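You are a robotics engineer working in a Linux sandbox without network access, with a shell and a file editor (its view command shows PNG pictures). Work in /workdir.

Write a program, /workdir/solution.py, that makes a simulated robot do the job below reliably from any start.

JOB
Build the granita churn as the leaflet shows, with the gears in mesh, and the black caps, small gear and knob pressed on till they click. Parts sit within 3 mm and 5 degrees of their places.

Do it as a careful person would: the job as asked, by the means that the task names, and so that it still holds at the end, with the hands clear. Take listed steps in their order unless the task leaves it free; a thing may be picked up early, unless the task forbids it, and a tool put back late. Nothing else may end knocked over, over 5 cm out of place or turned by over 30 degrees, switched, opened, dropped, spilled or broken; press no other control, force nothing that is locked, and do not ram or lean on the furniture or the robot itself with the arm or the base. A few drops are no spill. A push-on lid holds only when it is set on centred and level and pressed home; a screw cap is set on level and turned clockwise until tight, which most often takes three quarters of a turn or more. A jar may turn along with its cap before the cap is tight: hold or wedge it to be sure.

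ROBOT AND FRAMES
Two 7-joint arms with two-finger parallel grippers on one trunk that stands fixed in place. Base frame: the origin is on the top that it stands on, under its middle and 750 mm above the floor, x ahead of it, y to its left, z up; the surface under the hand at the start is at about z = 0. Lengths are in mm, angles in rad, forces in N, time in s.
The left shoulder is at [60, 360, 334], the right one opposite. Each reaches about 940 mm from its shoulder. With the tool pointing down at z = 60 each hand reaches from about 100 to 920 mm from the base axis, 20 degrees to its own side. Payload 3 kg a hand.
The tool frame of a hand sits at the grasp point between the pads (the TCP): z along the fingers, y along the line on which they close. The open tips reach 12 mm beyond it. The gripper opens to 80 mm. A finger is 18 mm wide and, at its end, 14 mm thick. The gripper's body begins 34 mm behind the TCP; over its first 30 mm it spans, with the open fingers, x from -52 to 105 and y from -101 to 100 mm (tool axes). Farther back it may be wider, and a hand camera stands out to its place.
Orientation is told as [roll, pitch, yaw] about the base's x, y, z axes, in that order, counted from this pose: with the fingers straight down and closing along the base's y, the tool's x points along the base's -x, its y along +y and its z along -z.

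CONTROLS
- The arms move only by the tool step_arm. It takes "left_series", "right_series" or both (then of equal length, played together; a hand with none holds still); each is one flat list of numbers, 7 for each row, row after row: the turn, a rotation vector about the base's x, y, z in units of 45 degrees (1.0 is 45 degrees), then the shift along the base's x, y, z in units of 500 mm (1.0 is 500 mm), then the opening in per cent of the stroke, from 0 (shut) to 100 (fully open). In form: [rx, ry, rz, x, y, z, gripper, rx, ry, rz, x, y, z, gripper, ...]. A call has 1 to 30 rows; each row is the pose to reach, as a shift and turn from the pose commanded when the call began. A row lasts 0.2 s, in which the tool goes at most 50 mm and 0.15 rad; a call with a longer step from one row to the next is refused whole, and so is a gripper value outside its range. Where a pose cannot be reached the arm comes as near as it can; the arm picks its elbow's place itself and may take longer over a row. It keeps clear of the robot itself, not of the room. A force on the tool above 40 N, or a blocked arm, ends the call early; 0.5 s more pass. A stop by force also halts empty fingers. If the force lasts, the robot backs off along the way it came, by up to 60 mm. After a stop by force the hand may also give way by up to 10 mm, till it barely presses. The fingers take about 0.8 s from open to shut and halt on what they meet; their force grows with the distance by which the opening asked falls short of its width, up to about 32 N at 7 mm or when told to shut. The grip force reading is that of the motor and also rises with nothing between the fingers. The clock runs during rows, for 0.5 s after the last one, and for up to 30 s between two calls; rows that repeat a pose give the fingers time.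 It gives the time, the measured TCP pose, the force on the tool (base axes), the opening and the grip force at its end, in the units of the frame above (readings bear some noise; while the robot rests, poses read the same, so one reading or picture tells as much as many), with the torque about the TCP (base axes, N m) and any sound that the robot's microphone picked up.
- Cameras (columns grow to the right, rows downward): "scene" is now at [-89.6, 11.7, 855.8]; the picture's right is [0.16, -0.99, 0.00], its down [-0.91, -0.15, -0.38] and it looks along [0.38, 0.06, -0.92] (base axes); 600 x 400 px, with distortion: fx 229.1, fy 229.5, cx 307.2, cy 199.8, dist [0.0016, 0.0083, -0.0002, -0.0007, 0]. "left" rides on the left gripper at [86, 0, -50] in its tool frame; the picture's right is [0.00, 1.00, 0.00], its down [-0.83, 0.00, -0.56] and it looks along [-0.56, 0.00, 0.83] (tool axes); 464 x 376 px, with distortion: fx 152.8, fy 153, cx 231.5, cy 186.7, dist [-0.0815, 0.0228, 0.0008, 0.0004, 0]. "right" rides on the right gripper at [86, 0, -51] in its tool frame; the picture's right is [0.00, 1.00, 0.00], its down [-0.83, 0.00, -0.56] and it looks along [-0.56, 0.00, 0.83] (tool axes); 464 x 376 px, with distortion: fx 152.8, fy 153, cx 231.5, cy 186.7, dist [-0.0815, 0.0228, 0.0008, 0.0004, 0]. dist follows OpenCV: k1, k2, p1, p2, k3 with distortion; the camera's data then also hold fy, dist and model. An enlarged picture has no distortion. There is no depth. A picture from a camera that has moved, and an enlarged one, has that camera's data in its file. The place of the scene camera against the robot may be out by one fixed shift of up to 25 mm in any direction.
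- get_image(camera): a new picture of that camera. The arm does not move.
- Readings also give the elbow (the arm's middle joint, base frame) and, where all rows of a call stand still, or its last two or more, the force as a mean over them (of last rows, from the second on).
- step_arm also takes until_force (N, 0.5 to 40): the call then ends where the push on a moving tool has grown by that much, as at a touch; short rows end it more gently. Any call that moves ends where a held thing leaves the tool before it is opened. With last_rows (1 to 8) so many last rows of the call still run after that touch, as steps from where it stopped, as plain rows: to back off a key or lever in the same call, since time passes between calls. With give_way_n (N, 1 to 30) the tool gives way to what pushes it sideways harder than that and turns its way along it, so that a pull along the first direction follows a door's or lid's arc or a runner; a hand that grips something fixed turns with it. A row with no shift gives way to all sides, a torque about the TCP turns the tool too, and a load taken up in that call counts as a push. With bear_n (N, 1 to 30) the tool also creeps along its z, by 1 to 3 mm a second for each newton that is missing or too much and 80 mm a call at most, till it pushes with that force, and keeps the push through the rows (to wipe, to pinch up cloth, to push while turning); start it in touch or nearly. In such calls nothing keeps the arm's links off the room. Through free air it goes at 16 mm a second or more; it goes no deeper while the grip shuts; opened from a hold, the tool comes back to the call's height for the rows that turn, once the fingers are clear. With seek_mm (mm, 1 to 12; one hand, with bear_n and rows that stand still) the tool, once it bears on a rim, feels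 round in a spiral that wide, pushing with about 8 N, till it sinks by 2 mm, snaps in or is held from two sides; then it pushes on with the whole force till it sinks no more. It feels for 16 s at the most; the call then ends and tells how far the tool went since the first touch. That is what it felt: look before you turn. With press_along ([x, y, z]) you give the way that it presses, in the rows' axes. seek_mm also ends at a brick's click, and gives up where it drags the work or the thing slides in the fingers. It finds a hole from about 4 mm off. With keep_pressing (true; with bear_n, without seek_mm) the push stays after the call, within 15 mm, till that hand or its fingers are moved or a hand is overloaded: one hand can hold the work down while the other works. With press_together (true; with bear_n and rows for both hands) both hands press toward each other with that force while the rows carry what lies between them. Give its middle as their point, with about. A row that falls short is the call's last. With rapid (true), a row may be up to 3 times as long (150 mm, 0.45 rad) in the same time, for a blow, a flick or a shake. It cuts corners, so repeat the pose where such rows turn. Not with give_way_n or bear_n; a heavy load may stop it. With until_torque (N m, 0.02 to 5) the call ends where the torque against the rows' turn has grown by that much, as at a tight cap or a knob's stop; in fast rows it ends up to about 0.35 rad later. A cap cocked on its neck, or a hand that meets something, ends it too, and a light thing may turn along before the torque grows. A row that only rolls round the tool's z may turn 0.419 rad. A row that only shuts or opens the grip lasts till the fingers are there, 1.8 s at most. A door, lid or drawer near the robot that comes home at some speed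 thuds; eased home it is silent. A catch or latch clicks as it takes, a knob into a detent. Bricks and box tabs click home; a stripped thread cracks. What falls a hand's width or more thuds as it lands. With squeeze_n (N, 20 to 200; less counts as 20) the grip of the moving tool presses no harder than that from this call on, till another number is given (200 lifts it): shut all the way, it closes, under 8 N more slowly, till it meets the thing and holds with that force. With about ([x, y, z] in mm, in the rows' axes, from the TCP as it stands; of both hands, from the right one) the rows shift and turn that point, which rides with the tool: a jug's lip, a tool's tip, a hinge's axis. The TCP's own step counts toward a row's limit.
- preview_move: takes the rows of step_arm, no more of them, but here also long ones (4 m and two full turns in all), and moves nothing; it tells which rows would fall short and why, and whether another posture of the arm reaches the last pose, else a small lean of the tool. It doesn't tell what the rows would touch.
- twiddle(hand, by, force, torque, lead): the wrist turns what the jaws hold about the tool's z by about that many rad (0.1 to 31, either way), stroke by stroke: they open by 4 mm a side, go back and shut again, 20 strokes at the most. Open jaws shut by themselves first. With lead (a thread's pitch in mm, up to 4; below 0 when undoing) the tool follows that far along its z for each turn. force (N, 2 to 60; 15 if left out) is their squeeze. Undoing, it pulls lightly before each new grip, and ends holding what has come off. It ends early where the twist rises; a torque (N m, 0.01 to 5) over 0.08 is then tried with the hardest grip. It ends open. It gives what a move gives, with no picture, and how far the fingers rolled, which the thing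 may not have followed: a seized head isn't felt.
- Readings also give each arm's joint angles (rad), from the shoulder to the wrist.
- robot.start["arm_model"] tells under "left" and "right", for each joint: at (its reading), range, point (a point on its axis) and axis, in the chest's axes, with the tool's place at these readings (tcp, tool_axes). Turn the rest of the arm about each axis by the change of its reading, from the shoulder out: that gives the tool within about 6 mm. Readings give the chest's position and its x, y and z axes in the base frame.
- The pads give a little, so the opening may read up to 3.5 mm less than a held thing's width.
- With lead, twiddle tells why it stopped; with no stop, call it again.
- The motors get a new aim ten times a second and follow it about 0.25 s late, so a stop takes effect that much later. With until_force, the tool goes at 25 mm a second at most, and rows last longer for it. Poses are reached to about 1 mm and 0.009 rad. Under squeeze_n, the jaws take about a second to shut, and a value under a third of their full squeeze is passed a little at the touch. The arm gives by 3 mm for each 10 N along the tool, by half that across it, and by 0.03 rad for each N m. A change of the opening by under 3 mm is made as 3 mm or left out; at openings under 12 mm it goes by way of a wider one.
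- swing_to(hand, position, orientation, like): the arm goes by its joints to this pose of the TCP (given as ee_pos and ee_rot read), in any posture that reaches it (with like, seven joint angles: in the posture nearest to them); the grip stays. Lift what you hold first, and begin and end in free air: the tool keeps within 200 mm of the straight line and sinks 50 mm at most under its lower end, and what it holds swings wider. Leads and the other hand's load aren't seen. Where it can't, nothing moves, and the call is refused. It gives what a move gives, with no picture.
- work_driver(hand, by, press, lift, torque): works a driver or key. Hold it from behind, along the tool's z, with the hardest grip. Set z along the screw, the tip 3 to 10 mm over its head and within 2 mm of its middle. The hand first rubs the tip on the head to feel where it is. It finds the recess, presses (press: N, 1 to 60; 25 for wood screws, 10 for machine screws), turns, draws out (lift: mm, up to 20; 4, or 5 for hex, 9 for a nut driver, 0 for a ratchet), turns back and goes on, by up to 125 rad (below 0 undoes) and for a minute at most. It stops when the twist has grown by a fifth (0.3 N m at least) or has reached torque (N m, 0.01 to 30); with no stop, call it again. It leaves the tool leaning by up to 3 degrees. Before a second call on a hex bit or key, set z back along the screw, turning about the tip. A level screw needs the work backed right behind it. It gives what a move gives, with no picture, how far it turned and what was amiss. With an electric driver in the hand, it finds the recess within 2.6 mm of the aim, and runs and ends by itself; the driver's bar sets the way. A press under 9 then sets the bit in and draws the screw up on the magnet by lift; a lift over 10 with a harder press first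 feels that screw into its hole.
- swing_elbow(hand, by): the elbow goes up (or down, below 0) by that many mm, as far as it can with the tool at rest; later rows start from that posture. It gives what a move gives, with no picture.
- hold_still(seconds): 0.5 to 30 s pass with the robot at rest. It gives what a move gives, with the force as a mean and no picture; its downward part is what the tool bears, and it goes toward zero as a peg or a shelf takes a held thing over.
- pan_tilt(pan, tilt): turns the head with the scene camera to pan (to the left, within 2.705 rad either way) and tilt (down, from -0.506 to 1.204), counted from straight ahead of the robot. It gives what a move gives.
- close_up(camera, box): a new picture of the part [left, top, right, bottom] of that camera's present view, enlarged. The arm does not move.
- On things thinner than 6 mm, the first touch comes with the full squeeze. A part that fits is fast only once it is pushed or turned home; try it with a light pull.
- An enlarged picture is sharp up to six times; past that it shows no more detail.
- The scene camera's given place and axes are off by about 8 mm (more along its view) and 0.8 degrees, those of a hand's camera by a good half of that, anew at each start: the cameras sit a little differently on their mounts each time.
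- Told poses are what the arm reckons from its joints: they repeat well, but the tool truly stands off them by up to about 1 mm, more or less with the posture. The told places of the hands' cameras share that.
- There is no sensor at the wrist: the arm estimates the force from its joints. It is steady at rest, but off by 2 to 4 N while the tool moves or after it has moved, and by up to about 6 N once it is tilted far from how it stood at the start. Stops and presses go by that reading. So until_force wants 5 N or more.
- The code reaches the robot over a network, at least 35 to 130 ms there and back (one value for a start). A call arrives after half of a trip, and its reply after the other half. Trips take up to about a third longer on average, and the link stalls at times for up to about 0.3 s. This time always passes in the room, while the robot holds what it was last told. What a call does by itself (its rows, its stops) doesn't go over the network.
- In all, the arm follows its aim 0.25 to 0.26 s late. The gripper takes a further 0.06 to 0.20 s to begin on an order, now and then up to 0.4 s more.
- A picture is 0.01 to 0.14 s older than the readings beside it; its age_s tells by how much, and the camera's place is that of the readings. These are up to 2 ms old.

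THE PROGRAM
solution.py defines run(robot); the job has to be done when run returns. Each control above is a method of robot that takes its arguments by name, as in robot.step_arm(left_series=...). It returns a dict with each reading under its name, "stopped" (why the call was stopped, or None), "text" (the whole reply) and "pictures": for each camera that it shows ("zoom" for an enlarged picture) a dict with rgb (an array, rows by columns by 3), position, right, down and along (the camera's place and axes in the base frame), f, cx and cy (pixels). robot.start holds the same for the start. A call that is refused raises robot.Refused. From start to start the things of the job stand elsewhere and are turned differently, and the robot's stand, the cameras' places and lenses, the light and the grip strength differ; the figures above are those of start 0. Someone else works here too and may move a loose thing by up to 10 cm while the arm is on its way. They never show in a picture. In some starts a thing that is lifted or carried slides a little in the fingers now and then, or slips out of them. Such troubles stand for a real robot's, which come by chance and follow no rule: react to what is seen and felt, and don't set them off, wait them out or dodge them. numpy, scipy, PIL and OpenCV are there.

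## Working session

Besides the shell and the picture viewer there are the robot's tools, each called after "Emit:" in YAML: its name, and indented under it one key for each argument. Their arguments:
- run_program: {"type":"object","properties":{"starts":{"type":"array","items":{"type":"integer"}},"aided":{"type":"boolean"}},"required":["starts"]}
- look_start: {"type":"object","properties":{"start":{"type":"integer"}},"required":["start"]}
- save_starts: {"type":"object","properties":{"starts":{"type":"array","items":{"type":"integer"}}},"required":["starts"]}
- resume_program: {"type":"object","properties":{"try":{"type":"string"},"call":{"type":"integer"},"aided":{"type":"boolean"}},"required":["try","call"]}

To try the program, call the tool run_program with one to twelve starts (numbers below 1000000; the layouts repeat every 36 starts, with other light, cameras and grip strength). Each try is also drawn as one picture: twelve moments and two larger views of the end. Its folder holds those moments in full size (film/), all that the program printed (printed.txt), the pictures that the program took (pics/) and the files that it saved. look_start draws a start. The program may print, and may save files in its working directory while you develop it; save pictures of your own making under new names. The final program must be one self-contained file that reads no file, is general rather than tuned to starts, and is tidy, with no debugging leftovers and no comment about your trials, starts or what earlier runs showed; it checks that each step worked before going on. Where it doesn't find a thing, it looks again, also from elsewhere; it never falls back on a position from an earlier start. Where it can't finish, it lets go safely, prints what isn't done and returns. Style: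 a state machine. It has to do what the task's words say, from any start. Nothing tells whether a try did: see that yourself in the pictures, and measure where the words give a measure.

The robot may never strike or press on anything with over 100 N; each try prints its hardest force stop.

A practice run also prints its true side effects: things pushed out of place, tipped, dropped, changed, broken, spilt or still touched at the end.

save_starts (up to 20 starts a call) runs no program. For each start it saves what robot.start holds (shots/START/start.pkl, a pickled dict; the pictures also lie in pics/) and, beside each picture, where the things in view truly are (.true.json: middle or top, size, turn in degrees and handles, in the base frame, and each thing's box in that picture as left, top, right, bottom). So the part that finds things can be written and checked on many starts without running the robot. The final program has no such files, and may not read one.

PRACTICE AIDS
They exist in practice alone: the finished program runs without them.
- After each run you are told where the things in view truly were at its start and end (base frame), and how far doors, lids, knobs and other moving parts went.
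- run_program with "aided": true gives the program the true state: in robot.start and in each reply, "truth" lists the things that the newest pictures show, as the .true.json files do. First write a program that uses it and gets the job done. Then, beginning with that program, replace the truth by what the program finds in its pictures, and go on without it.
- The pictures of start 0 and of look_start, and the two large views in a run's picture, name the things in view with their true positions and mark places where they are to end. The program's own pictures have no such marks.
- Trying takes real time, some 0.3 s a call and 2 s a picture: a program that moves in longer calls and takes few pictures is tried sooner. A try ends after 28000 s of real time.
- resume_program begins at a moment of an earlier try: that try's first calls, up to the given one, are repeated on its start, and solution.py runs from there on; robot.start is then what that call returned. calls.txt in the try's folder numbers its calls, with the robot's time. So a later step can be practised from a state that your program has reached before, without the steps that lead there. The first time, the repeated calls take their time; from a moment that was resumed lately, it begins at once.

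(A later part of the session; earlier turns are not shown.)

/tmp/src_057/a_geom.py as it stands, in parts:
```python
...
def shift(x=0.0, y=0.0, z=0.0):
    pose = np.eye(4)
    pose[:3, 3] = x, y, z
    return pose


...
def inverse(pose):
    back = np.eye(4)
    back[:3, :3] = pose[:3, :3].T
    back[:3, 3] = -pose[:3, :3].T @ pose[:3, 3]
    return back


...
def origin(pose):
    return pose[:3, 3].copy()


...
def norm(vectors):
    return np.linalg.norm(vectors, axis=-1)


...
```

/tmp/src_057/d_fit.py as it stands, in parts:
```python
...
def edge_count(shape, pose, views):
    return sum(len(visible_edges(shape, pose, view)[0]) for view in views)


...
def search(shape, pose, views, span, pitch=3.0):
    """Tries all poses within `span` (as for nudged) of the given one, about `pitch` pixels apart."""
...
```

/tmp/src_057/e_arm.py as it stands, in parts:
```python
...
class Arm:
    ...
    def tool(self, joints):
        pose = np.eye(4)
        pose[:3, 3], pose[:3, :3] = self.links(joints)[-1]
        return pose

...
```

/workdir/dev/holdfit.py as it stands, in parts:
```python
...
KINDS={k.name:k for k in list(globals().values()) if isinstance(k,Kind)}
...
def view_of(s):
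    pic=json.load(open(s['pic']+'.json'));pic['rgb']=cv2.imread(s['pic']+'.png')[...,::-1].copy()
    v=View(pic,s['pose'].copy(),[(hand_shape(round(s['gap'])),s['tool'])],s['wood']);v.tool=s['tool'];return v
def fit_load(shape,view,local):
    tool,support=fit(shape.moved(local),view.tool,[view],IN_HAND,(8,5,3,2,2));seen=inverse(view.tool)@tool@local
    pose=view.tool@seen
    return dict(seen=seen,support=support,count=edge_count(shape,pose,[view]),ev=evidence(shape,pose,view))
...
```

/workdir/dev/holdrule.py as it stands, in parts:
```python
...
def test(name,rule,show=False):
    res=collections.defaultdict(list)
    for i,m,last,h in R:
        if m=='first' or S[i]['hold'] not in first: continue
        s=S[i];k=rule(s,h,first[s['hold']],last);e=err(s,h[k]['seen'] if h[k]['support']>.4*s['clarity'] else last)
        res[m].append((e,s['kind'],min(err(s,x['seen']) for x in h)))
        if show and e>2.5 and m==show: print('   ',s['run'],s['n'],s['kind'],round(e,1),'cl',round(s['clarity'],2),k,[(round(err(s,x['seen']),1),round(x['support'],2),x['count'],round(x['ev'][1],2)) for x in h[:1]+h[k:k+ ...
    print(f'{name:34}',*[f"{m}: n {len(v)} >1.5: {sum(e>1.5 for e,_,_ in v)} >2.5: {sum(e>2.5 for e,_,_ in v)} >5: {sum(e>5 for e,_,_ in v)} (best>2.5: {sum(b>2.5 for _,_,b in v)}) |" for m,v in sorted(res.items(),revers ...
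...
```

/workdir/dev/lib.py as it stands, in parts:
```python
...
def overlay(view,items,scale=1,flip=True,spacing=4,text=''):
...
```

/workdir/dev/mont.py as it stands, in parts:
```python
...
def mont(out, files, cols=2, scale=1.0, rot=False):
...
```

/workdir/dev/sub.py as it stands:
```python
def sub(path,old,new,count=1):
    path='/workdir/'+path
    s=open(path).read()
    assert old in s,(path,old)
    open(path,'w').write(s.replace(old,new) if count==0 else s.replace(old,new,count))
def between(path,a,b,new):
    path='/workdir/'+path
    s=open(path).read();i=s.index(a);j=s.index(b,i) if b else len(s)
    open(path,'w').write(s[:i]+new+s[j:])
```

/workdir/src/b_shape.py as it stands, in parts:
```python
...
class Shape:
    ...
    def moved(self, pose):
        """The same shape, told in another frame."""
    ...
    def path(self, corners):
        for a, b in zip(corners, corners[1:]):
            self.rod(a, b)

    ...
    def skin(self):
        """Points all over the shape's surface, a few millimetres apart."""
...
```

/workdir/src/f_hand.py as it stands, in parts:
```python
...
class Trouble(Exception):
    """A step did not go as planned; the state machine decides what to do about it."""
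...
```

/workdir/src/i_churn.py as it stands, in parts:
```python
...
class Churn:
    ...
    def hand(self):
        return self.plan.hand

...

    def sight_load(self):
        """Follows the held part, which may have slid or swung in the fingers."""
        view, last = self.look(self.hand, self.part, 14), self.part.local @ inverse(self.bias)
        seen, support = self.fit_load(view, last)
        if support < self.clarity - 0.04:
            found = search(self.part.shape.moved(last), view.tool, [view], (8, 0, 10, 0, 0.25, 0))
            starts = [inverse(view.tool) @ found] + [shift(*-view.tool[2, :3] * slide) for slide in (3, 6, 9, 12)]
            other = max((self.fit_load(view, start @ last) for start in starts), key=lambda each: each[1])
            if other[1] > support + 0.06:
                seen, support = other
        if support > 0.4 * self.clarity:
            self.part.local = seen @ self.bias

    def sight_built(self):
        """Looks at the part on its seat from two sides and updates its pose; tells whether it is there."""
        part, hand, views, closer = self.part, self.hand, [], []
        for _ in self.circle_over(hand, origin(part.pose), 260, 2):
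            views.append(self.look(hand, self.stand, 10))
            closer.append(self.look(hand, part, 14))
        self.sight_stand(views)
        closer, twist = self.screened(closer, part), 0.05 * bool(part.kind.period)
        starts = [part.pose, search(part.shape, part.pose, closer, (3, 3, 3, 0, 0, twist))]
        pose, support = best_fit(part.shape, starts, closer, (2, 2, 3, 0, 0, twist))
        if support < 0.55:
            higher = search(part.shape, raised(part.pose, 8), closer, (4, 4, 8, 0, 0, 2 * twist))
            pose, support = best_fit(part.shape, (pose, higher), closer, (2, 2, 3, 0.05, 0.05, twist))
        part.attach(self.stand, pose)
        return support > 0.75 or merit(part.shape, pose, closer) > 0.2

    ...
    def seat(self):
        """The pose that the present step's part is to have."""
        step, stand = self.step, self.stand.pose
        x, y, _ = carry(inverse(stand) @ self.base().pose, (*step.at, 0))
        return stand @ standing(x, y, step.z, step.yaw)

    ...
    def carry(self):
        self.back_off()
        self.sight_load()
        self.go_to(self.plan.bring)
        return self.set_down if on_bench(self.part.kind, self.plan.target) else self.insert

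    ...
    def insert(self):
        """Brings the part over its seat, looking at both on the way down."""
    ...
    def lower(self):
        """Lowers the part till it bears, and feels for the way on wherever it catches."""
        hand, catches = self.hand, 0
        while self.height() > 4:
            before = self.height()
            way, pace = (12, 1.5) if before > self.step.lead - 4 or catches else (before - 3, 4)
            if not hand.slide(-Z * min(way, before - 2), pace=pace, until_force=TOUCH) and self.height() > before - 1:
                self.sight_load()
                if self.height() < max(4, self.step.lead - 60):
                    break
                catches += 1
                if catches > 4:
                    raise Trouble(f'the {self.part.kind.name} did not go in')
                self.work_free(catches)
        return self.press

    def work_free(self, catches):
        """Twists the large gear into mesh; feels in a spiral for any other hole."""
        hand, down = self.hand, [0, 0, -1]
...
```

```bash
cd /workdir; python3 - <<'E'
import sys;sys.path.insert(0,'dev')
from sub import sub,between
between('src/i_churn.py','    def sight_load(self):','    def sight_built(self):','''    def sight_load(self):
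        """Follows the held part, which may have slid or swung in the fingers; a longer slide needs more proof."""
        shape, last = self.part.shape, self.part.local @ inverse(self.bias)
        view = self.look(self.hand, self.part, 14)

        def proof(local, support):
            edges, before = (edge_count(shape, view.tool @ each, [view]) for each in (local, last))
            slide = norm(carry(local, shape.skin) - carry(last, shape.skin)).max()
            return (support - 0.3) * edges / max(before, 12) - slide / 100

        seen, support = self.fit_load(view, last)
        if support < self.clarity - 0.04:
            found = search(shape.moved(last), view.tool, [view], (8, 0, 10, 0, 0.25, 0))
            starts = [inverse(view.tool) @ found] + [shift(*-view.tool[2, :3] * slide) for slide in (3, 6, 9, 12)]
            other = max((self.fit_load(view, start @ last) for start in starts), key=lambda each: proof(*each))
            if proof(*other) > proof(seen, support) + 0.04:
                seen, support = other
        if support > 0.4 * self.clarity:
            self.part.local = seen @ self.bias

''')
sub('src/i_churn.py','''                self.work_free(catches)
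        return self.press
''','''                self.work_free(catches)
        if hand.clicks == self.clicks and norm((origin(self.part.pose) - origin(self.seat()))[:2]) > 9:
            raise Trouble(f'the {self.part.kind.name} has missed its seat')
        return self.press
''')
E
cat > dev/holdtest.py <<'E'
import sys;sys.path.insert(0,'/workdir/dev')
from holdfit import *
import types
class C(Churn):
    def __init__(s): pass
    def look(s,*a): return s.v
    part=hand=None
holds=collections.defaultdict(list)
for s in S: holds[s['hold']].append(s)
for i,(k,ss) in enumerate(holds.items()):
    if i%2!=part: continue
    kind=KINDS[ss[0]['kind']];c=C();c.part=types.SimpleNamespace(shape=kind.shape,local=ss[0]['local']);c.bias=np.eye(4);c.clarity=ss[0]['clarity'];tr=[]
    for s in ss[1:]:
        c.v=view_of(s);c.sight_load();p=np.array([(0,0,0),(0,0,kind.shape.skin[:,2].max())])
        d=(carry(c.part.local,p)-carry(s['local'],p))@s['tool'][:3,:3].T;tr.append(d)
    real=ss[0]['real']
    if real is not None or max(norm(d).max() for d in tr)>2.5: print(k[0][4:],k[1],kind.name[:7],'real',real,[d.mean(0).round(1).tolist() for d in tr],'foot',tr[-1][0].round(1))
E
export OMP_NUM_THREADS=1 OPENBLAS_NUM_THREADS=1; time (python3 dev/holdtest.py 0 > /tmp/h0 & python3 dev/holdtest.py 1 >/tmp/h1; wait); cat /tmp/h0 /tmp/h1 | sed 's/  */ /g' | sort
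```

```text
start216 515 small g real [-3.1 0.2 0.5] [[-0.2, 0.0, 0.2], [-0.1, 0.3, 0.3], [-0.0, 0.1, 0.1]] foot [-0.1 -0.1 0.1]
start217 128 chiller real None [[0.2, 0.2, -0.4], [0.3, 0.5, -3.6], [0.0, 0.9, -1.4]] foot [-0. -0.2 -1.4]
start227 163 chiller real [-1.4 0.5 -3.9] [[0.1, -0.0, -0.3], [0.1, -0.1, -4.4], [-0.3, -0.1, -4.3]] foot [-0.5 -0.1 -4.3]
start227 527 large g real [ 0.1 0.5 -4.4] [[0.0, 0.1, -4.4], [0.1, -0.2, -4.6], [0.2, -0.3, -4.6]] foot [-0.1 -0.3 -4.6]
start228 167 chiller real [-0. -0.8 -6.7] [[-0.2, -0.0, 0.0], [0.1, -0.1, -5.9], [0.0, -0.1, -6.3]] foot [ 0.2 -0.5 -6.3]
start228 204 chiller real [-0.9 0.1 -3.8] [[0.1, 0.4, -0.8], [0.2, -0.6, -3.3], [-0.0, -0.8, -4.1]] foot [-0.1 -1.1 -4.1]
start228 477 small g real [ 0.5 -0.7 -2.1] [[-0.0, 0.0, 0.0], [0.0, -0.1, -0.0], [0.0, -0.1, 0.0]] foot [-0. -0.1 0. ]
start229 204 chiller real [ 0.9 -0.5 -3. ] [[-0.1, 0.0, -0.1], [-0.1, 0.1, -0.0], [0.8, 0.4, -4.0]] foot [ 0.4 0.6 -4. ]
start229 321 lid real [ 0.2 0.3 -5.3] [[-0.0, 0.0, 0.0], [0.2, -0.4, -5.2], [0.1, -0.3, -5.2]] foot [ 0.3 -0.5 -5.2]
start229 382 bridge real [ 0.1 0.7 -3. ] [[0.1, -0.0, -0.3], [0.0, -0.2, -3.7], [0.1, -0.2, -3.9]] foot [ 0. -0.2 -3.9]
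start232 289 can real [0.8 2.2 0.3] [[-0.2, -0.2, -0.1], [0.0, -0.2, -0.3], [-0.1, -0.2, -0.3]] foot [-0.7 0. -0.3]
start232 406 bridge real [-0.6 0.2 -3.7] [[-0.0, -0.1, -3.9], [0.0, -0.1, -4.5], [0.0, -0.1, -5.0]] foot [ 0. -0. -5.]
start238 504 small g real [ 1.6 1.7 -0.3] [[-0.1, 0.1, 0.1], [-0.3, -0.3, 0.2], [-0.5, -0.5, 0.3]] foot [-0.6 -0.6 0.3]
start239 317 can real [ 2. -1.1 -0.3] [[0.8, -0.1, -0.7], [0.7, 0.5, -0.7], [0.7, 0.6, -0.7]] foot [ 1.5 1.1 -0.7]
start240 129 chiller real [-0.2 -2.1 -4.3] [[-0.0, -0.1, 0.0], [-0.1, -2.0, -5.1], [0.0, -1.4, -5.6]] foot [-0.3 -2.7 -5.6]
start240 384 bridge real [-0.4 0.4 2.3] [[-0.0, -0.0, -0.2], [-0.0, 0.1, -0.2], [0.0, 0.1, -0.2]] foot [-0. -0. -0.2]
start240 465 cap real [2.2 1.3 0.3] [[0.1, 0.0, 0.0], [-0.6, 2.0, 0.4], [-0.7, 2.2, 0.4]] foot [-0.9 2.4 0.4]
start240 541 large g real [2.8 1.7 0. ] [[1.3, 0.3, 0.6], [-0.4, -1.3, 0.6], [-0.4, -1.3, 0.5]] foot [-0.5 -1.6 0.5]
start241 164 chiller real None [[0.5, -0.4, 0.0], [0.7, -0.1, -0.0], [1.1, -0.3, 0.1]] foot [-0.5 -0.1 0.2]
start242 128 chiller real [-1.9 -1.8 0.5] [[-0.6, 1.4, -0.6], [1.3, 0.0, -0.5], [1.5, 0.8, -0.9]] foot [ 2.1 0.4 -0.9]
start242 459 cap real None [[0.1, -0.1, -0.1], [7.6, -1.9, 7.2], [7.7, -1.9, 7.8]] foot [ 6.3 -1.5 7.8]
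start244 261 can real [ 2.6 0.3 -0.1] [[-0.0, 0.1, -0.3], [0.0, 0.1, -0.2], [0.1, 0.1, -0.2]] foot [ 0.4 0.1 -0.2]
start244 404 bridge real [ 0.4 -2.5 0.9] [[-0.4, 0.1, -0.4], [0.1, 0.5, -0.1], [0.2, 0.6, -0.1]] foot [ 0.2 0.4 -0.1]
start244 452 cap real [ 2.6 -0.8 0.2] [[0.5, 0.1, -0.4], [-0.8, 0.3, -0.5], [-0.7, 0.2, -0.6]] foot [-1.2 0.5 -0.6]
start244 601 knob real [ 2.1 -0.9 -0.1] [[0.1, -0.3, -0.5], [-1.1, 0.1, 0.1], [-0.9, 0.1, 0.1]] foot [-1.3 0.3 0.1]
start245 554 small g real [-0.8 -1.3 -5.9] [[-0.0, 0.1, -0.1], [-0.3, -0.2, -6.0], [-0.7, -0.6, -5.6]] foot [-0.8 -0.6 -5.6]
start245 85 chiller real [ 1.1 -0.2 -7.4] [[-0.3, -0.5, -8.0], [0.4, 0.0, -8.0], [0.3, -0.1, -8.0]] foot [ 0.9 -0.9 -8. ]
start246 119 chiller real [-0.2 -2.2 0.4] [[-0.0, -0.0, 0.1], [-0.1, 0.0, -0.2], [0.2, 0.6, -0.8]] foot [ 0.1 -0. -0.8]
start248 295 can real None [[0.7, -0.4, -0.9], [-0.7, -0.6, -0.9], [-0.8, -0.7, -1.0]] foot [-1.7 -1.6 -1. ]
start248 540 cap real [-2.6 -0.7 0.6] [[-0.1, -0.0, 0.0], [0.2, 0.0, -0.2], [0.2, 0.0, -0.2]] foot [ 0.6 0.1 -0.2]
start251 387 bridge real [ 0.1 -0.9 2.1] [[-0.0, 0.1, -0.7], [0.1, -0.1, -1.2], [0.0, -0.0, -1.4]] foot [ 0. 0. -1.4]
start251 428 cap real [ 2.1 1.1 -0.7] [[0.3, 0.2, -0.2], [0.5, 0.1, -0.3], [0.6, 0.1, -0.3]] foot [ 0.6 0.2 -0.3]
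start251 468 cap real [ 2.6 -0.7 0.6] [[0.1, 0.0, -0.2], [0.1, -0.0, -0.2], [0.1, -0.0, -0.1]] foot [ 0.1 -0.1 -0.1]
start251 503 small g real None [[0.7, 0.9, -1.5], [1.3, -0.4, -1.2], [1.1, -0.2, -1.3]] foot [ 2.7 -1.5 -1.5]
start251 539 large g real [ 1.1 -2.3 0.6] [[0.1, -0.2, -0.1], [-0.2, -0.8, -0.3], [-0.1, -0.9, -0.3]] foot [-0.1 -0.9 -0.3]
start254 406 bridge real [1.2 2.1 0.8] [[0.2, 0.3, -0.1], [-0.0, 0.6, 0.0], [-0.0, 0.8, 0.0]] foot [0. 0.8 0. ]
start257 275 can real [2.4 0.7 1. ] [[-0.0, 0.0, -0.1], [0.1, 0.0, -0.1], [0.1, 0.1, -0.1]] foot [ 0.2 0.1 -0.1]
start257 468 cap real [ 1.3 1.8 -0.2] [[0.1, 0.2, 0.1], [0.3, -0.2, 0.0], [0.3, -0.2, 0.0]] foot [ 0.3 -0.2 0. ]
start261 236 chiller real [-0.5 0.8 -5.4] [[-0.0, -0.0, 0.0], [0.3, -0.1, -4.5], [0.1, -0.4, -5.9]] foot [-0. -0.8 -5.9]
start261 275 can real [-1. 2.1 -0. ] [[-0.2, 0.1, -0.1], [0.2, 0.1, -0.1], [0.1, 0.1, -0.1]] foot [ 0.2 0.3 -0.1]
real	0m46.708s
user	1m28.580s
sys	0m3.045s
```

```bash
cd /workdir; grep -n "calls 459" -A22 runs/056_start242/log.txt | cut -c1-200; cat > /tmp/v.py <<'E'
import sys;sys.argv=['',0];sys.path.insert(0,'/workdir/dev')
from holdfit import *
ims=[]
for s in S:
    if s['hold']==('056_start242',459):
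        sh=KINDS[s['kind']].shape;v=view_of(s);last=s['local']
        found=search(sh.moved(last),v.tool,[v],(8,0,10,0,.25,0))
        h=[fit_load(sh,v,st@last) for st in [np.eye(4),inverse(v.tool)@found]+[shift(*-v.tool[2,:3]*k) for k in (3,6,9,12)]]
        print(s['clarity'],[(round(x['support'],2),x['count'],(origin(x['seen'])-origin(last)).round(1).tolist()) for x in h])
        ims.append([overlay(v,[(sh,v.tool@x['seen'])]) for x in h[:2]])
mont('/tmp/m1.png',[a for a,b in ims[:3]]+[b for a,b in ims[:3]],3)
E
python3 /tmp/v.py
```

```text
669: 661.4 STATE carry 8 cap calls 459
670- 662.7    step_ l (3, [0.0, 0.0, 35.3], 0)  -> [286.7, -233.8, 48.4] F [-0.2, 0.2, 1.5] gap 19.4  
671- 664.1    step_ l (4, [0.6, -0.9, 95.5], 0)  -> [288.0, -234.8, 144.6] F [-0.4, 1.4, 0.7] gap 19.4  
672- 664.1      fit fit_load [ 0.    0.01  0.06 -0.02 -1.2   0.  ] 0.7
673- 664.1      fit fit_load [ 0.    0.01  0.06 -0.02 -1.2   0.  ] 0.7
674- 664.1      fit fit_load [-0.5   0.03 -0.67 -0.02  0.34  0.  ] 0.26
675- 664.1      fit fit_load [-0.24  0.05 -0.38  0.02  0.13  0.  ] 0.21
676- 664.1      fit fit_load [ 0.33 -0.    0.42 -0.01  0.02  0.  ] 0.11
677- 664.1      fit fit_load [ 0.02 -0.03  0.04  0.02 -0.02 -0.  ] 0.1
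678- 669.4    swing l   -> [370.0, -65.8, 222.8] F [1.4, 0.6, 0.3] gap 19.4  
679- 669.4 STATE insert 8 cap calls 464
680- 669.4      fit fit_load [ 0.15  0.02 -0.04 -0.06 -0.87  0.  ] 0.55
681- 669.4      fit fit_load [ 0.56 -0.22 -0.24 -0.21 -0.2  -0.05] 0.6
682- 669.4      fit fit_load [ 0.53 -0.03  0.73 -0.05 -0.12 -0.  ] 0.25
683- 669.4      fit fit_load [-0.33  0.03 -0.56  0.03  0.18  0.  ] 0.24
684- 669.4      fit fit_load [ 0.27 -0.01  0.47 -0.01  0.19 -0.  ] 0.11
685- 669.4      fit fit_load [ 0.07  0.07  0.03 -0.13  0.   -0.  ] 0.14
686- 669.4      edges 264
687- 669.4      fit sight_stand [-0.38 -1.02  0.03  0.    0.   -0.28] 0.88
688- 671.0    step_ l (2, [-1.6, 0.8, -31.4], 0)  -> [368.2, -64.8, 190.9] F [1.6, 0.9, 0.5] gap 19.4  
689- 671.0      fit fit_load [-0.03 -0.02  0.05 -0.05 -0.16 -0.  ] 0.65
690- 671.0      fit fit_load [-0.37 -0.01  0.36 -0.04 -0.25 -0.  ] 0.67
691- 671.0      fit fit_load [ 0.41  0.03  0.61  0.01 -0.29  0.  ] 0.2
0.912621359223301 [(0.91, 92, [0.0, 0.0, -0.0]), (0.91, 92, [0.0, 0.0, -0.0]), (0.22, 94, [0.2, 0.0, 3.3]), (0.23, 98, [-0.2, 0.0, 5.7]), (0.12, 109, [0.2, -0.0, 9.2]), (0.08, 113, [0.2, 0.0, 12.3])]
0.912621359223301 [(0.71, 95, [-0.3, 0.0, 0.1]), (0.71, 95, [-0.3, 0.0, 0.1]), (0.27, 94, [-0.4, 0.0, 2.3]), (0.2, 98, [-0.1, -0.0, 5.6]), (0.09, 108, [0.4, 0.0, 9.4]), (0.1, 112, [0.0, -0.0, 12.0])]
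0.912621359223301 [(0.74, 93, [0.1, 0.0, -0.1]), (0.63, 155, [6.6, -0.2, -7.4]), (0.27, 94, [-0.4, 0.1, 2.3]), (0.26, 94, [-0.2, 0.2, 5.6]), (0.16, 108, [0.3, -0.0, 9.5]), (0.11, 112, [-0.0, 0.1, 12.0])]
0.912621359223301 [(0.89, 93, [0.1, 0.0, -0.1]), (0.89, 92, [0.2, 0.1, -0.1]), (0.34, 94, [-0.4, 0.0, 2.4]), (0.27, 98, [-0.4, -0.0, 5.8]), (0.1, 105, [-0.4, -0.0, 9.0]), (0.19, 111, [-0.5, 0.1, 11.9])]
```

View /tmp/m1.png

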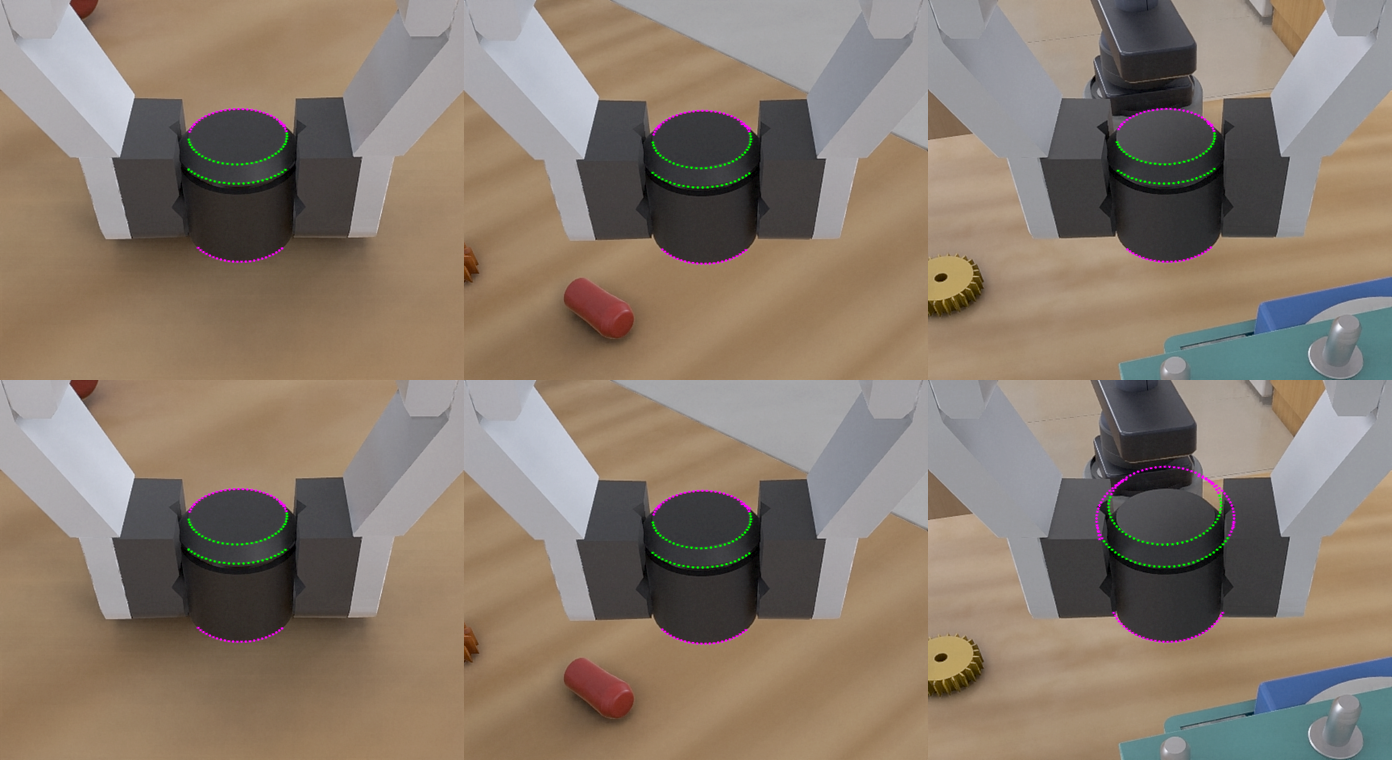

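```bash
cd /workdir; cat > /tmp/r.py <<'E'
import sys;sys.path.insert(0,'/workdir/dev')
from holdrule import *
def rule2(c,m,per,cap=1,gate=0.04):
    def rule(s,h,f,last):
        if h[0]['support']>=s['clarity']-gate: return 0
        sh=KINDS[s['kind']].shape
        def score(x,k):
            d=norm(carry(x['seen'],sh.skin[::10])-carry(last,sh.skin[::10])).max()
            return (x['support']-c)*min(cap,x['count']/h[0]['count'])-per*d-m*(k>0)
        return int(np.argmax([score(x,k) for k,x in enumerate(h)]))
    return rule
for cap in (1,1.1):
 for c in (0,.3,.5):
  for m,per in ((.04,.01),(.03,.01),(.05,.005)): test(f'{cap} {c} {m} {per}',rule2(c,m,per,cap))
E
python3 /tmp/r.py
```

```text
1 0 0.04 0.01                      still: n 990 >1.5: 36 >2.5: 4 >5: 0 (best>2.5: 0) | slid: n 330 >1.5: 24 >2.5: 9 >5: 5 (best>2.5: 0) |
1 0 0.03 0.01                      still: n 990 >1.5: 39 >2.5: 4 >5: 0 (best>2.5: 0) | slid: n 330 >1.5: 22 >2.5: 7 >5: 3 (best>2.5: 0) |
1 0 0.05 0.005                     still: n 990 >1.5: 36 >2.5: 4 >5: 1 (best>2.5: 0) | slid: n 330 >1.5: 20 >2.5: 5 >5: 2 (best>2.5: 0) |
1 0.3 0.04 0.01                    still: n 990 >1.5: 36 >2.5: 4 >5: 0 (best>2.5: 0) | slid: n 330 >1.5: 19 >2.5: 4 >5: 1 (best>2.5: 0) |
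1 0.3 0.03 0.01                    still: n 990 >1.5: 40 >2.5: 5 >5: 0 (best>2.5: 0) | slid: n 330 >1.5: 19 >2.5: 4 >5: 1 (best>2.5: 0) |
1 0.3 0.05 0.005                   still: n 990 >1.5: 37 >2.5: 5 >5: 1 (best>2.5: 0) | slid: n 330 >1.5: 19 >2.5: 4 >5: 1 (best>2.5: 0) |
1 0.5 0.04 0.01                    still: n 990 >1.5: 37 >2.5: 5 >5: 0 (best>2.5: 0) | slid: n 330 >1.5: 19 >2.5: 4 >5: 1 (best>2.5: 0) |
1 0.5 0.03 0.01                    still: n 990 >1.5: 41 >2.5: 5 >5: 0 (best>2.5: 0) | slid: n 330 >1.5: 19 >2.5: 3 >5: 1 (best>2.5: 0) |
1 0.5 0.05 0.005                   still: n 990 >1.5: 37 >2.5: 5 >5: 1 (best>2.5: 0) | slid: n 330 >1.5: 19 >2.5: 4 >5: 1 (best>2.5: 0) |
1.1 0 0.04 0.01                    still: n 990 >1.5: 36 >2.5: 4 >5: 0 (best>2.5: 0) | slid: n 330 >1.5: 23 >2.5: 9 >5: 5 (best>2.5: 0) |
1.1 0 0.03 0.01                    still: n 990 >1.5: 39 >2.5: 4 >5: 0 (best>2.5: 0) | slid: n 330 >1.5: 21 >2.5: 7 >5: 3 (best>2.5: 0) |
1.1 0 0.05 0.005                   still: n 990 >1.5: 36 >2.5: 4 >5: 1 (best>2.5: 0) | slid: n 330 >1.5: 19 >2.5: 5 >5: 2 (best>2.5: 0) |
1.1 0.3 0.04 0.01                  still: n 990 >1.5: 36 >2.5: 4 >5: 0 (best>2.5: 0) | slid: n 330 >1.5: 18 >2.5: 4 >5: 1 (best>2.5: 0) |
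1.1 0.3 0.03 0.01                  still: n 990 >1.5: 40 >2.5: 5 >5: 0 (best>2.5: 0) | slid: n 330 >1.5: 18 >2.5: 4 >5: 1 (best>2.5: 0) |
1.1 0.3 0.05 0.005                 still: n 990 >1.5: 37 >2.5: 5 >5: 1 (best>2.5: 0) | slid: n 330 >1.5: 18 >2.5: 4 >5: 1 (best>2.5: 0) |
1.1 0.5 0.04 0.01                  still: n 990 >1.5: 36 >2.5: 4 >5: 0 (best>2.5: 0) | slid: n 330 >1.5: 18 >2.5: 4 >5: 1 (best>2.5: 0) |
1.1 0.5 0.03 0.01                  still: n 990 >1.5: 41 >2.5: 5 >5: 0 (best>2.5: 0) | slid: n 330 >1.5: 18 >2.5: 3 >5: 1 (best>2.5: 0) |
1.1 0.5 0.05 0.005                 still: n 990 >1.5: 37 >2.5: 5 >5: 1 (best>2.5: 0) | slid: n 330 >1.5: 18 >2.5: 4 >5: 1 (best>2.5: 0) |
```

```bash
cd /workdir; python3 - <<'E'
import sys;sys.path.insert(0,'dev')
from sub import sub
sub('src/i_churn.py',"return (support - 0.3) * edges / max(before, 12) - slide / 100","return (support - 0.3) * min(1, edges / max(before, 1)) - slide / 100")
E
cp /tmp/h0 /tmp/g0; cp /tmp/h1 /tmp/g1; export OMP_NUM_THREADS=1 OPENBLAS_NUM_THREADS=1; (python3 dev/holdtest.py 0 > /tmp/h0 & python3 dev/holdtest.py 1 >/tmp/h1; wait); diff <(cat /tmp/g0 /tmp/g1 | sed 's/  */ /g' | sort) <(cat /tmp/h0 /tmp/h1 | sed 's/  */ /g' | sort); cp dev/stub.py solution.py
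```

```text
21d20
< start242 459 cap real None [[0.1, -0.1, -0.1], [7.6, -1.9, 7.2], [7.7, -1.9, 7.8]] foot [ 6.3 -1.5 7.8]
```

Emit:
run_program:
  starts: [307,308,309,310,311,312,313]
  aided: true

```text
start 307: the program ran to its end; ended at 947 s after 702 calls; force stops 0; side effects: none; picture: runs/059_start307/film.png
truly, at the start (base frame, mm): churn stand middle [395.0, 12.0, 82.0], turned -90.0 degrees; chiller pack middle [433.0, 203.0, 47.0], turned -2.0 degrees; chiller pack middle [207.0, 303.0, 47.0], turned 100.0 degrees; chiller pack middle [140.0, 170.0, 47.0], turned -72.0 degrees; chiller pack middle [499.0, 294.0, 47.0], turned -179.0 degrees; freezing can middle [315.0, 246.0, 53.0], turned 90.0 degrees; churn paddle middle [414.0, -140.0, 75.0], turned 86.0 degrees; can lid middle [128.0, 53.0, 14.0], turned 103.0 degrees; gear bridge middle [272.0, 37.0, 13.0], turned 92.0 degrees; large gear middle [497.0, -249.0, 13.0], turned -111.0 degrees; locking cap middle [305.0, -293.0, 9.0], turned 105.0 degrees; locking cap middle [235.0, -147.0, 9.0], turned -162.0 degrees; small gear middle [505.0, -24.0, 11.0], turned -100.0 degrees; crank knob middle [149.0, -128.0, 9.0], turned -53.0 degrees; leaflet middle [632.0, 20.0, 133.0], turned -90.0 degrees; press spindle middle [425.0, 435.0, 31.0], turned -90.0 degrees
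truly, at the end (base frame, mm): churn stand middle [359.0, 66.0, 82.0], turned -95.0 degrees; chiller pack middle [356.0, 9.0, 59.0], turned -5.0 degrees; chiller pack middle [366.0, 120.0, 59.0], turned 175.0 degrees; chiller pack middle [417.0, 60.0, 59.0], turned -95.0 degrees; chiller pack middle [304.0, 71.0, 59.0], turned 85.0 degrees; freezing can middle [360.0, 65.0, 65.0], turned 53.0 degrees; churn paddle middle [362.0, 65.0, 91.0], turned 178.0 degrees; can lid middle [361.0, 65.0, 124.0], turned 112.0 degrees; gear bridge middle [361.0, 66.0, 153.0], turned -95.0 degrees; large gear middle [358.0, 30.0, 164.0], turned -99.0 degrees; locking cap middle [368.0, 150.0, 159.0], turned 40.0 degrees; locking cap middle [353.0, -19.0, 159.0], turned 43.0 degrees; small gear middle [362.0, 65.0, 162.0], turned 116.0 degrees; crank knob middle [342.0, 32.0, 180.0], turned -56.0 degrees
approach: the large gear is not where it was
The churn is built.
real 613 cpu 125 MB 843

start 308: the program ran to its end; ended at 817 s after 661 calls; force stops 0; side effects: none; picture: runs/059_start308/film.png
truly, at the start (base frame, mm): churn stand middle [392.0, 24.0, 82.0], turned 171.0 degrees; chiller pack middle [412.0, 347.0, 47.0], turned 124.0 degrees; chiller pack middle [244.0, 217.0, 47.0], turned -46.0 degrees; chiller pack middle [298.0, 336.0, 47.0], turned 67.0 degrees; chiller pack middle [229.0, 336.0, 47.0], turned 57.0 degrees; freezing can middle [368.0, 222.0, 53.0], turned -143.0 degrees; churn paddle middle [388.0, -192.0, 75.0], turned 156.0 degrees; can lid middle [110.0, -20.0, 14.0], turned 169.0 degrees; gear bridge middle [248.0, 43.0, 13.0], turned -90.0 degrees; large gear middle [335.0, -322.0, 13.0], turned -80.0 degrees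; locking cap middle [446.0, -276.0, 9.0], turned 80.0 degrees; locking cap middle [86.0, -106.0, 9.0], turned -141.0 degrees; small gear middle [283.0, -230.0, 11.0], turned -6.0 degrees; crank knob middle [402.0, -99.0, 9.0], turned 35.0 degrees; leaflet middle [623.0, 65.0, 133.0], turned -93.0 degrees; granita pot middle [280.0, -565.0, 28.0], turned -90.0 degrees
truly, at the end (base frame, mm): churn stand middle [392.0, 24.0, 82.0], turned 171.0 degrees; chiller pack middle [400.0, 80.0, 59.0], turned -9.0 degrees; chiller pack middle [382.0, -32.0, 59.0], turned 170.0 degrees; chiller pack middle [336.0, 32.0, 59.0], turned 81.0 degrees; chiller pack middle [447.0, 15.0, 59.0], turned 81.0 degrees; freezing can middle [391.0, 25.0, 65.0], turned -94.0 degrees; churn paddle middle [392.0, 24.0, 91.0], turned 170.0 degrees; can lid middle [392.0, 24.0, 124.0], turned 101.0 degrees; gear bridge middle [391.0, 25.0, 153.0], turned 171.0 degrees; large gear middle [355.0, 30.0, 164.0], turned 171.0 degrees; locking cap middle [308.0, 37.0, 159.0], turned 100.0 degrees; locking cap middle [475.0, 10.0, 159.0], turned -121.0 degrees; small gear middle [392.0, 24.0, 162.0], turned -70.0 degrees; crank knob middle [357.0, 46.0, 180.0], turned -63.0 degrees
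The churn is built.
real 546 cpu 86 MB 765

start 309: the program ran to its end; ended at 803 s after 630 calls; force stops 0; side effects: none; picture: runs/059_start309/film.png
truly, at the start (base frame, mm): churn stand middle [364.0, -127.0, 82.0], turned -92.0 degrees; chiller pack middle [229.0, 216.0, 47.0], turned 106.0 degrees; chiller pack middle [399.0, 143.0, 47.0], turned 91.0 degrees; chiller pack middle [465.0, 147.0, 47.0], turned -127.0 degrees; chiller pack middle [327.0, 211.0, 47.0], turned 177.0 degrees; freezing can middle [415.0, 40.0, 53.0], turned -90.0 degrees; churn paddle middle [201.0, -116.0, 75.0], turned -177.0 degrees; can lid middle [258.0, 97.0, 14.0], turned -54.0 degrees; gear bridge middle [145.0, 83.0, 13.0], turned -79.0 degrees; large gear middle [445.0, -319.0, 13.0], turned 92.0 degrees; locking cap middle [292.0, -432.0, 9.0], turned -70.0 degrees; locking cap middle [342.0, -438.0, 9.0], turned 23.0 degrees; small gear middle [487.0, -176.0, 11.0], turned 53.0 degrees; crank knob middle [266.0, -276.0, 9.0], turned -26.0 degrees; leaflet middle [632.0, -130.0, 133.0], turned -90.0 degrees; press spindle middle [425.0, 285.0, 31.0], turned -90.0 degrees
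truly, at the end (base frame, mm): churn stand middle [336.0, -109.0, 82.0], turned -93.0 degrees; chiller pack middle [341.0, -53.0, 59.0], turned -3.0 degrees; chiller pack middle [393.0, -112.0, 59.0], turned 87.0 degrees; chiller pack middle [282.0, -107.0, 59.0], turned 87.0 degrees; chiller pack middle [335.0, -166.0, 59.0], turned -3.0 degrees; freezing can middle [338.0, -109.0, 65.0], turned -3.0 degrees; churn paddle middle [338.0, -108.0, 91.0], turned -2.0 degrees; can lid middle [339.0, -108.0, 124.0], turned 93.0 degrees; gear bridge middle [338.0, -108.0, 153.0], turned -93.0 degrees; large gear middle [336.0, -145.0, 164.0], turned -95.0 degrees; locking cap middle [341.0, -24.0, 159.0], turned -13.0 degrees; locking cap middle [333.0, -194.0, 159.0], turned 94.0 degrees; small gear middle [338.0, -108.0, 162.0], turned -31.0 degrees; crank knob middle [321.0, -143.0, 180.0], turned -57.0 degrees
The churn is built.
real 554 cpu 102 MB 670

start 310: the program ran to its end; ended at 805 s after 646 calls; force stops 0; side effects: none; picture: runs/059_start310/film.png
truly, at the start (base frame, mm): churn stand middle [389.0, 13.0, 82.0], turned 13.0 degrees; chiller pack middle [466.0, 162.0, 47.0], turned 179.0 degrees; chiller pack middle [270.0, 346.0, 47.0], turned 49.0 degrees; chiller pack middle [414.0, 241.0, 47.0], turned -105.0 degrees; chiller pack middle [301.0, 190.0, 47.0], turned 43.0 degrees; freezing can middle [131.0, 16.0, 53.0], turned 160.0 degrees; churn paddle middle [428.0, -170.0, 75.0], turned 179.0 degrees; can lid middle [100.0, 175.0, 14.0], turned 109.0 degrees; gear bridge middle [234.0, 30.0, 13.0], turned -97.0 degrees; large gear middle [309.0, -293.0, 13.0], turned -106.0 degrees; locking cap middle [348.0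, -188.0, 9.0], turned 163.0 degrees; locking cap middle [179.0, -193.0, 9.0], turned 43.0 degrees; small gear middle [261.0, -211.0, 11.0], turned -165.0 degrees; crank knob middle [456.0, -332.0, 9.0], turned 132.0 degrees; leaflet middle [623.0, 39.0, 133.0], turned -89.0 degrees; granita pot middle [280.0, -565.0, 28.0], turned -90.0 degrees
truly, at the end (base frame, mm): churn stand middle [389.0, 13.0, 82.0], turned 13.0 degrees; chiller pack middle [402.0, -42.0, 59.0], turned -167.0 degrees; chiller pack middle [334.0, 0.0, 59.0], turned 102.0 degrees; chiller pack middle [444.0, 25.0, 59.0], turned 103.0 degrees; chiller pack middle [377.0, 68.0, 59.0], turned 13.0 degrees; freezing can middle [390.0, 13.0, 65.0], turned -43.0 degrees; churn paddle middle [389.0, 12.0, 91.0], turned 12.0 degrees; can lid middle [390.0, 13.0, 124.0], turned -177.0 degrees; gear bridge middle [390.0, 13.0, 153.0], turned 13.0 degrees; large gear middle [426.0, 21.0, 164.0], turned 18.0 degrees; locking cap middle [472.0, 32.0, 159.0], turned -95.0 degrees; locking cap middle [306.0, -6.0, 159.0], turned 176.0 degrees; small gear middle [389.0, 12.0, 162.0], turned -49.0 degrees; crank knob middle [431.0, 6.0, 180.0], turned 52.0 degrees
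carry: the right hand has lost its load
The churn is built.
real 542 cpu 84 MB 813

start 311: the program ran to its end; ended at 825 s after 649 calls; force stops 0; side effects: none; picture: runs/059_start311/film.png
truly, at the start (base frame, mm): churn stand middle [383.0, -69.0, 82.0], turned -92.0 degrees; chiller pack middle [294.0, 271.0, 47.0], turned -109.0 degrees; chiller pack middle [498.0, 48.0, 47.0], turned -108.0 degrees; chiller pack middle [317.0, 159.0, 47.0], turned -104.0 degrees; chiller pack middle [442.0, 266.0, 47.0], turned -166.0 degrees; freezing can middle [415.0, 90.0, 53.0], turned -90.0 degrees; churn paddle middle [415.0, -252.0, 75.0], turned -97.0 degrees; can lid middle [148.0, 186.0, 14.0], turned -50.0 degrees; gear bridge middle [190.0, -63.0, 13.0], turned -66.0 degrees; large gear middle [272.0, -305.0, 13.0], turned -111.0 degrees; locking cap middle [424.0, -457.0, 9.0], turned -113.0 degrees; locking cap middle [276.0, -235.0, 9.0], turned 42.0 degrees; small gear middle [285.0, -396.0, 11.0], turned -59.0 degrees; crank knob middle [327.0, -448.0, 9.0], turned -3.0 degrees; leaflet middle [632.0, -80.0, 133.0], turned -90.0 degrees; granita pot middle [280.0, -665.0, 28.0], turned -90.0 degrees
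truly, at the end (base frame, mm): churn stand middle [383.0, -69.0, 82.0], turned -92.0 degrees; chiller pack middle [440.0, -70.0, 59.0], turned -92.0 degrees; chiller pack middle [385.0, -12.0, 59.0], turned 178.0 degrees; chiller pack middle [328.0, -68.0, 59.0], turned -92.0 degrees; chiller pack middle [382.0, -125.0, 59.0], turned 178.0 degrees; freezing can middle [384.0, -70.0, 65.0], turned 104.0 degrees; churn paddle middle [385.0, -68.0, 91.0], turned -92.0 degrees; can lid middle [384.0, -69.0, 124.0], turned 84.0 degrees; gear bridge middle [384.0, -69.0, 153.0], turned -92.0 degrees; large gear middle [383.0, -106.0, 164.0], turned -95.0 degrees; locking cap middle [386.0, 16.0, 159.0], turned 96.0 degrees; locking cap middle [381.0, -154.0, 159.0], turned 131.0 degrees; small gear middle [385.0, -68.0, 162.0], turned -33.0 degrees; crank knob middle [367.0, -105.0, 180.0], turned 47.0 degrees
carry: the left hand has lost its load
The churn is built.
real 548 cpu 85 MB 854

start 312: the program ran to its end; ended at 783 s after 617 calls; force stops 0; side effects: none; picture: runs/059_start312/film.png
truly, at the start (base frame, mm): churn stand middle [390.0, -150.0, 82.0], turned -91.0 degrees; chiller pack middle [175.0, 17.0, 47.0], turned -134.0 degrees; chiller pack middle [96.0, 83.0, 47.0], turned -90.0 degrees; chiller pack middle [490.0, 165.0, 47.0], turned -20.0 degrees; chiller pack middle [273.0, 155.0, 47.0], turned -139.0 degrees; freezing can middle [440.0, 14.0, 53.0], turned -96.0 degrees; churn paddle middle [438.0, -327.0, 75.0], turned 59.0 degrees; can lid middle [278.0, 32.0, 14.0], turned -66.0 degrees; gear bridge middle [261.0, -178.0, 13.0], turned 82.0 degrees; large gear middle [236.0, -347.0, 13.0], turned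 30.0 degrees; locking cap middle [193.0, -274.0, 9.0], turned -40.0 degrees; locking cap middle [312.0, -383.0, 9.0], turned 146.0 degrees; small gear middle [165.0, -122.0, 11.0], turned 176.0 degrees; crank knob middle [416.0, -436.0, 9.0], turned -121.0 degrees; leaflet middle [632.0, -130.0, 133.0], turned -90.0 degrees; press spindle middle [425.0, 285.0, 31.0], turned -90.0 degrees
truly, at the end (base frame, mm): churn stand middle [391.0, -150.0, 82.0], turned -91.0 degrees; chiller pack middle [448.0, -151.0, 59.0], turned 89.0 degrees; chiller pack middle [391.0, -93.0, 59.0], turned 179.0 degrees; chiller pack middle [335.0, -149.0, 59.0], turned 89.0 degrees; chiller pack middle [391.0, -206.0, 59.0], turned -1.0 degrees; freezing can middle [392.0, -150.0, 65.0], turned 159.0 degrees; churn paddle middle [391.0, -150.0, 91.0], turned -90.0 degrees; can lid middle [390.0, -150.0, 124.0], turned 131.0 degrees; gear bridge middle [392.0, -151.0, 153.0], turned -91.0 degrees; large gear middle [391.0, -188.0, 164.0], turned -90.0 degrees; locking cap middle [393.0, -65.0, 159.0], turned -58.0 degrees; locking cap middle [390.0, -235.0, 159.0], turned -156.0 degrees; small gear middle [391.0, -150.0, 162.0], turned 121.0 degrees; crank knob middle [376.0, -188.0, 180.0], turned 24.0 degrees
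The churn is built.
real 531 cpu 83 MB 824

start 313: the program ran to its end; ended at 784 s after 619 calls; force stops 0; side effects: none; picture: runs/059_start313/film.png
truly, at the start (base frame, mm): churn stand middle [408.0, 42.0, 82.0], turned -12.0 degrees; chiller pack middle [358.0, 337.0, 47.0], turned 38.0 degrees; chiller pack middle [520.0, 278.0, 47.0], turned 153.0 degrees; chiller pack middle [535.0, 381.0, 47.0], turned -95.0 degrees; chiller pack middle [186.0, 68.0, 47.0], turned -9.0 degrees; freezing can middle [415.0, 190.0, 53.0], turned -90.0 degrees; churn paddle middle [471.0, -128.0, 75.0], turned -73.0 degrees; can lid middle [227.0, 238.0, 14.0], turned -13.0 degrees; gear bridge middle [188.0, -115.0, 13.0], turned 14.0 degrees; large gear middle [238.0, -253.0, 13.0], turned -158.0 degrees; locking cap middle [262.0, -189.0, 9.0], turned 172.0 degrees; locking cap middle [355.0, -238.0, 9.0], turned -62.0 degrees; small gear middle [177.0, -32.0, 11.0], turned 54.0 degrees; crank knob middle [332.0, -313.0, 9.0], turned 134.0 degrees; leaflet middle [632.0, 20.0, 133.0], turned -90.0 degrees; press spindle middle [425.0, 435.0, 31.0], turned -90.0 degrees
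truly, at the end (base frame, mm): churn stand middle [408.0, 42.0, 82.0], turned -12.0 degrees; chiller pack middle [352.0, 55.0, 59.0], turned 78.0 degrees; chiller pack middle [419.0, 99.0, 59.0], turned 168.0 degrees; chiller pack middle [397.0, -12.0, 59.0], turned -12.0 degrees; chiller pack middle [464.0, 32.0, 59.0], turned -102.0 degrees; freezing can middle [409.0, 43.0, 65.0], turned -176.0 degrees; churn paddle middle [409.0, 44.0, 91.0], turned 79.0 degrees; can lid middle [409.0, 43.0, 124.0], turned 95.0 degrees; gear bridge middle [409.0, 43.0, 153.0], turned -12.0 degrees; large gear middle [445.0, 36.0, 164.0], turned -8.0 degrees; locking cap middle [325.0, 60.0, 159.0], turned 101.0 degrees; locking cap middle [491.0, 26.0, 159.0], turned 107.0 degrees; small gear middle [409.0, 44.0, 162.0], turned 76.0 degrees; crank knob middle [443.0, 20.0, 180.0], turned -22.0 degrees
grasp: the can is not where it was
The churn is built.
real 511 cpu 69 MB 675
```

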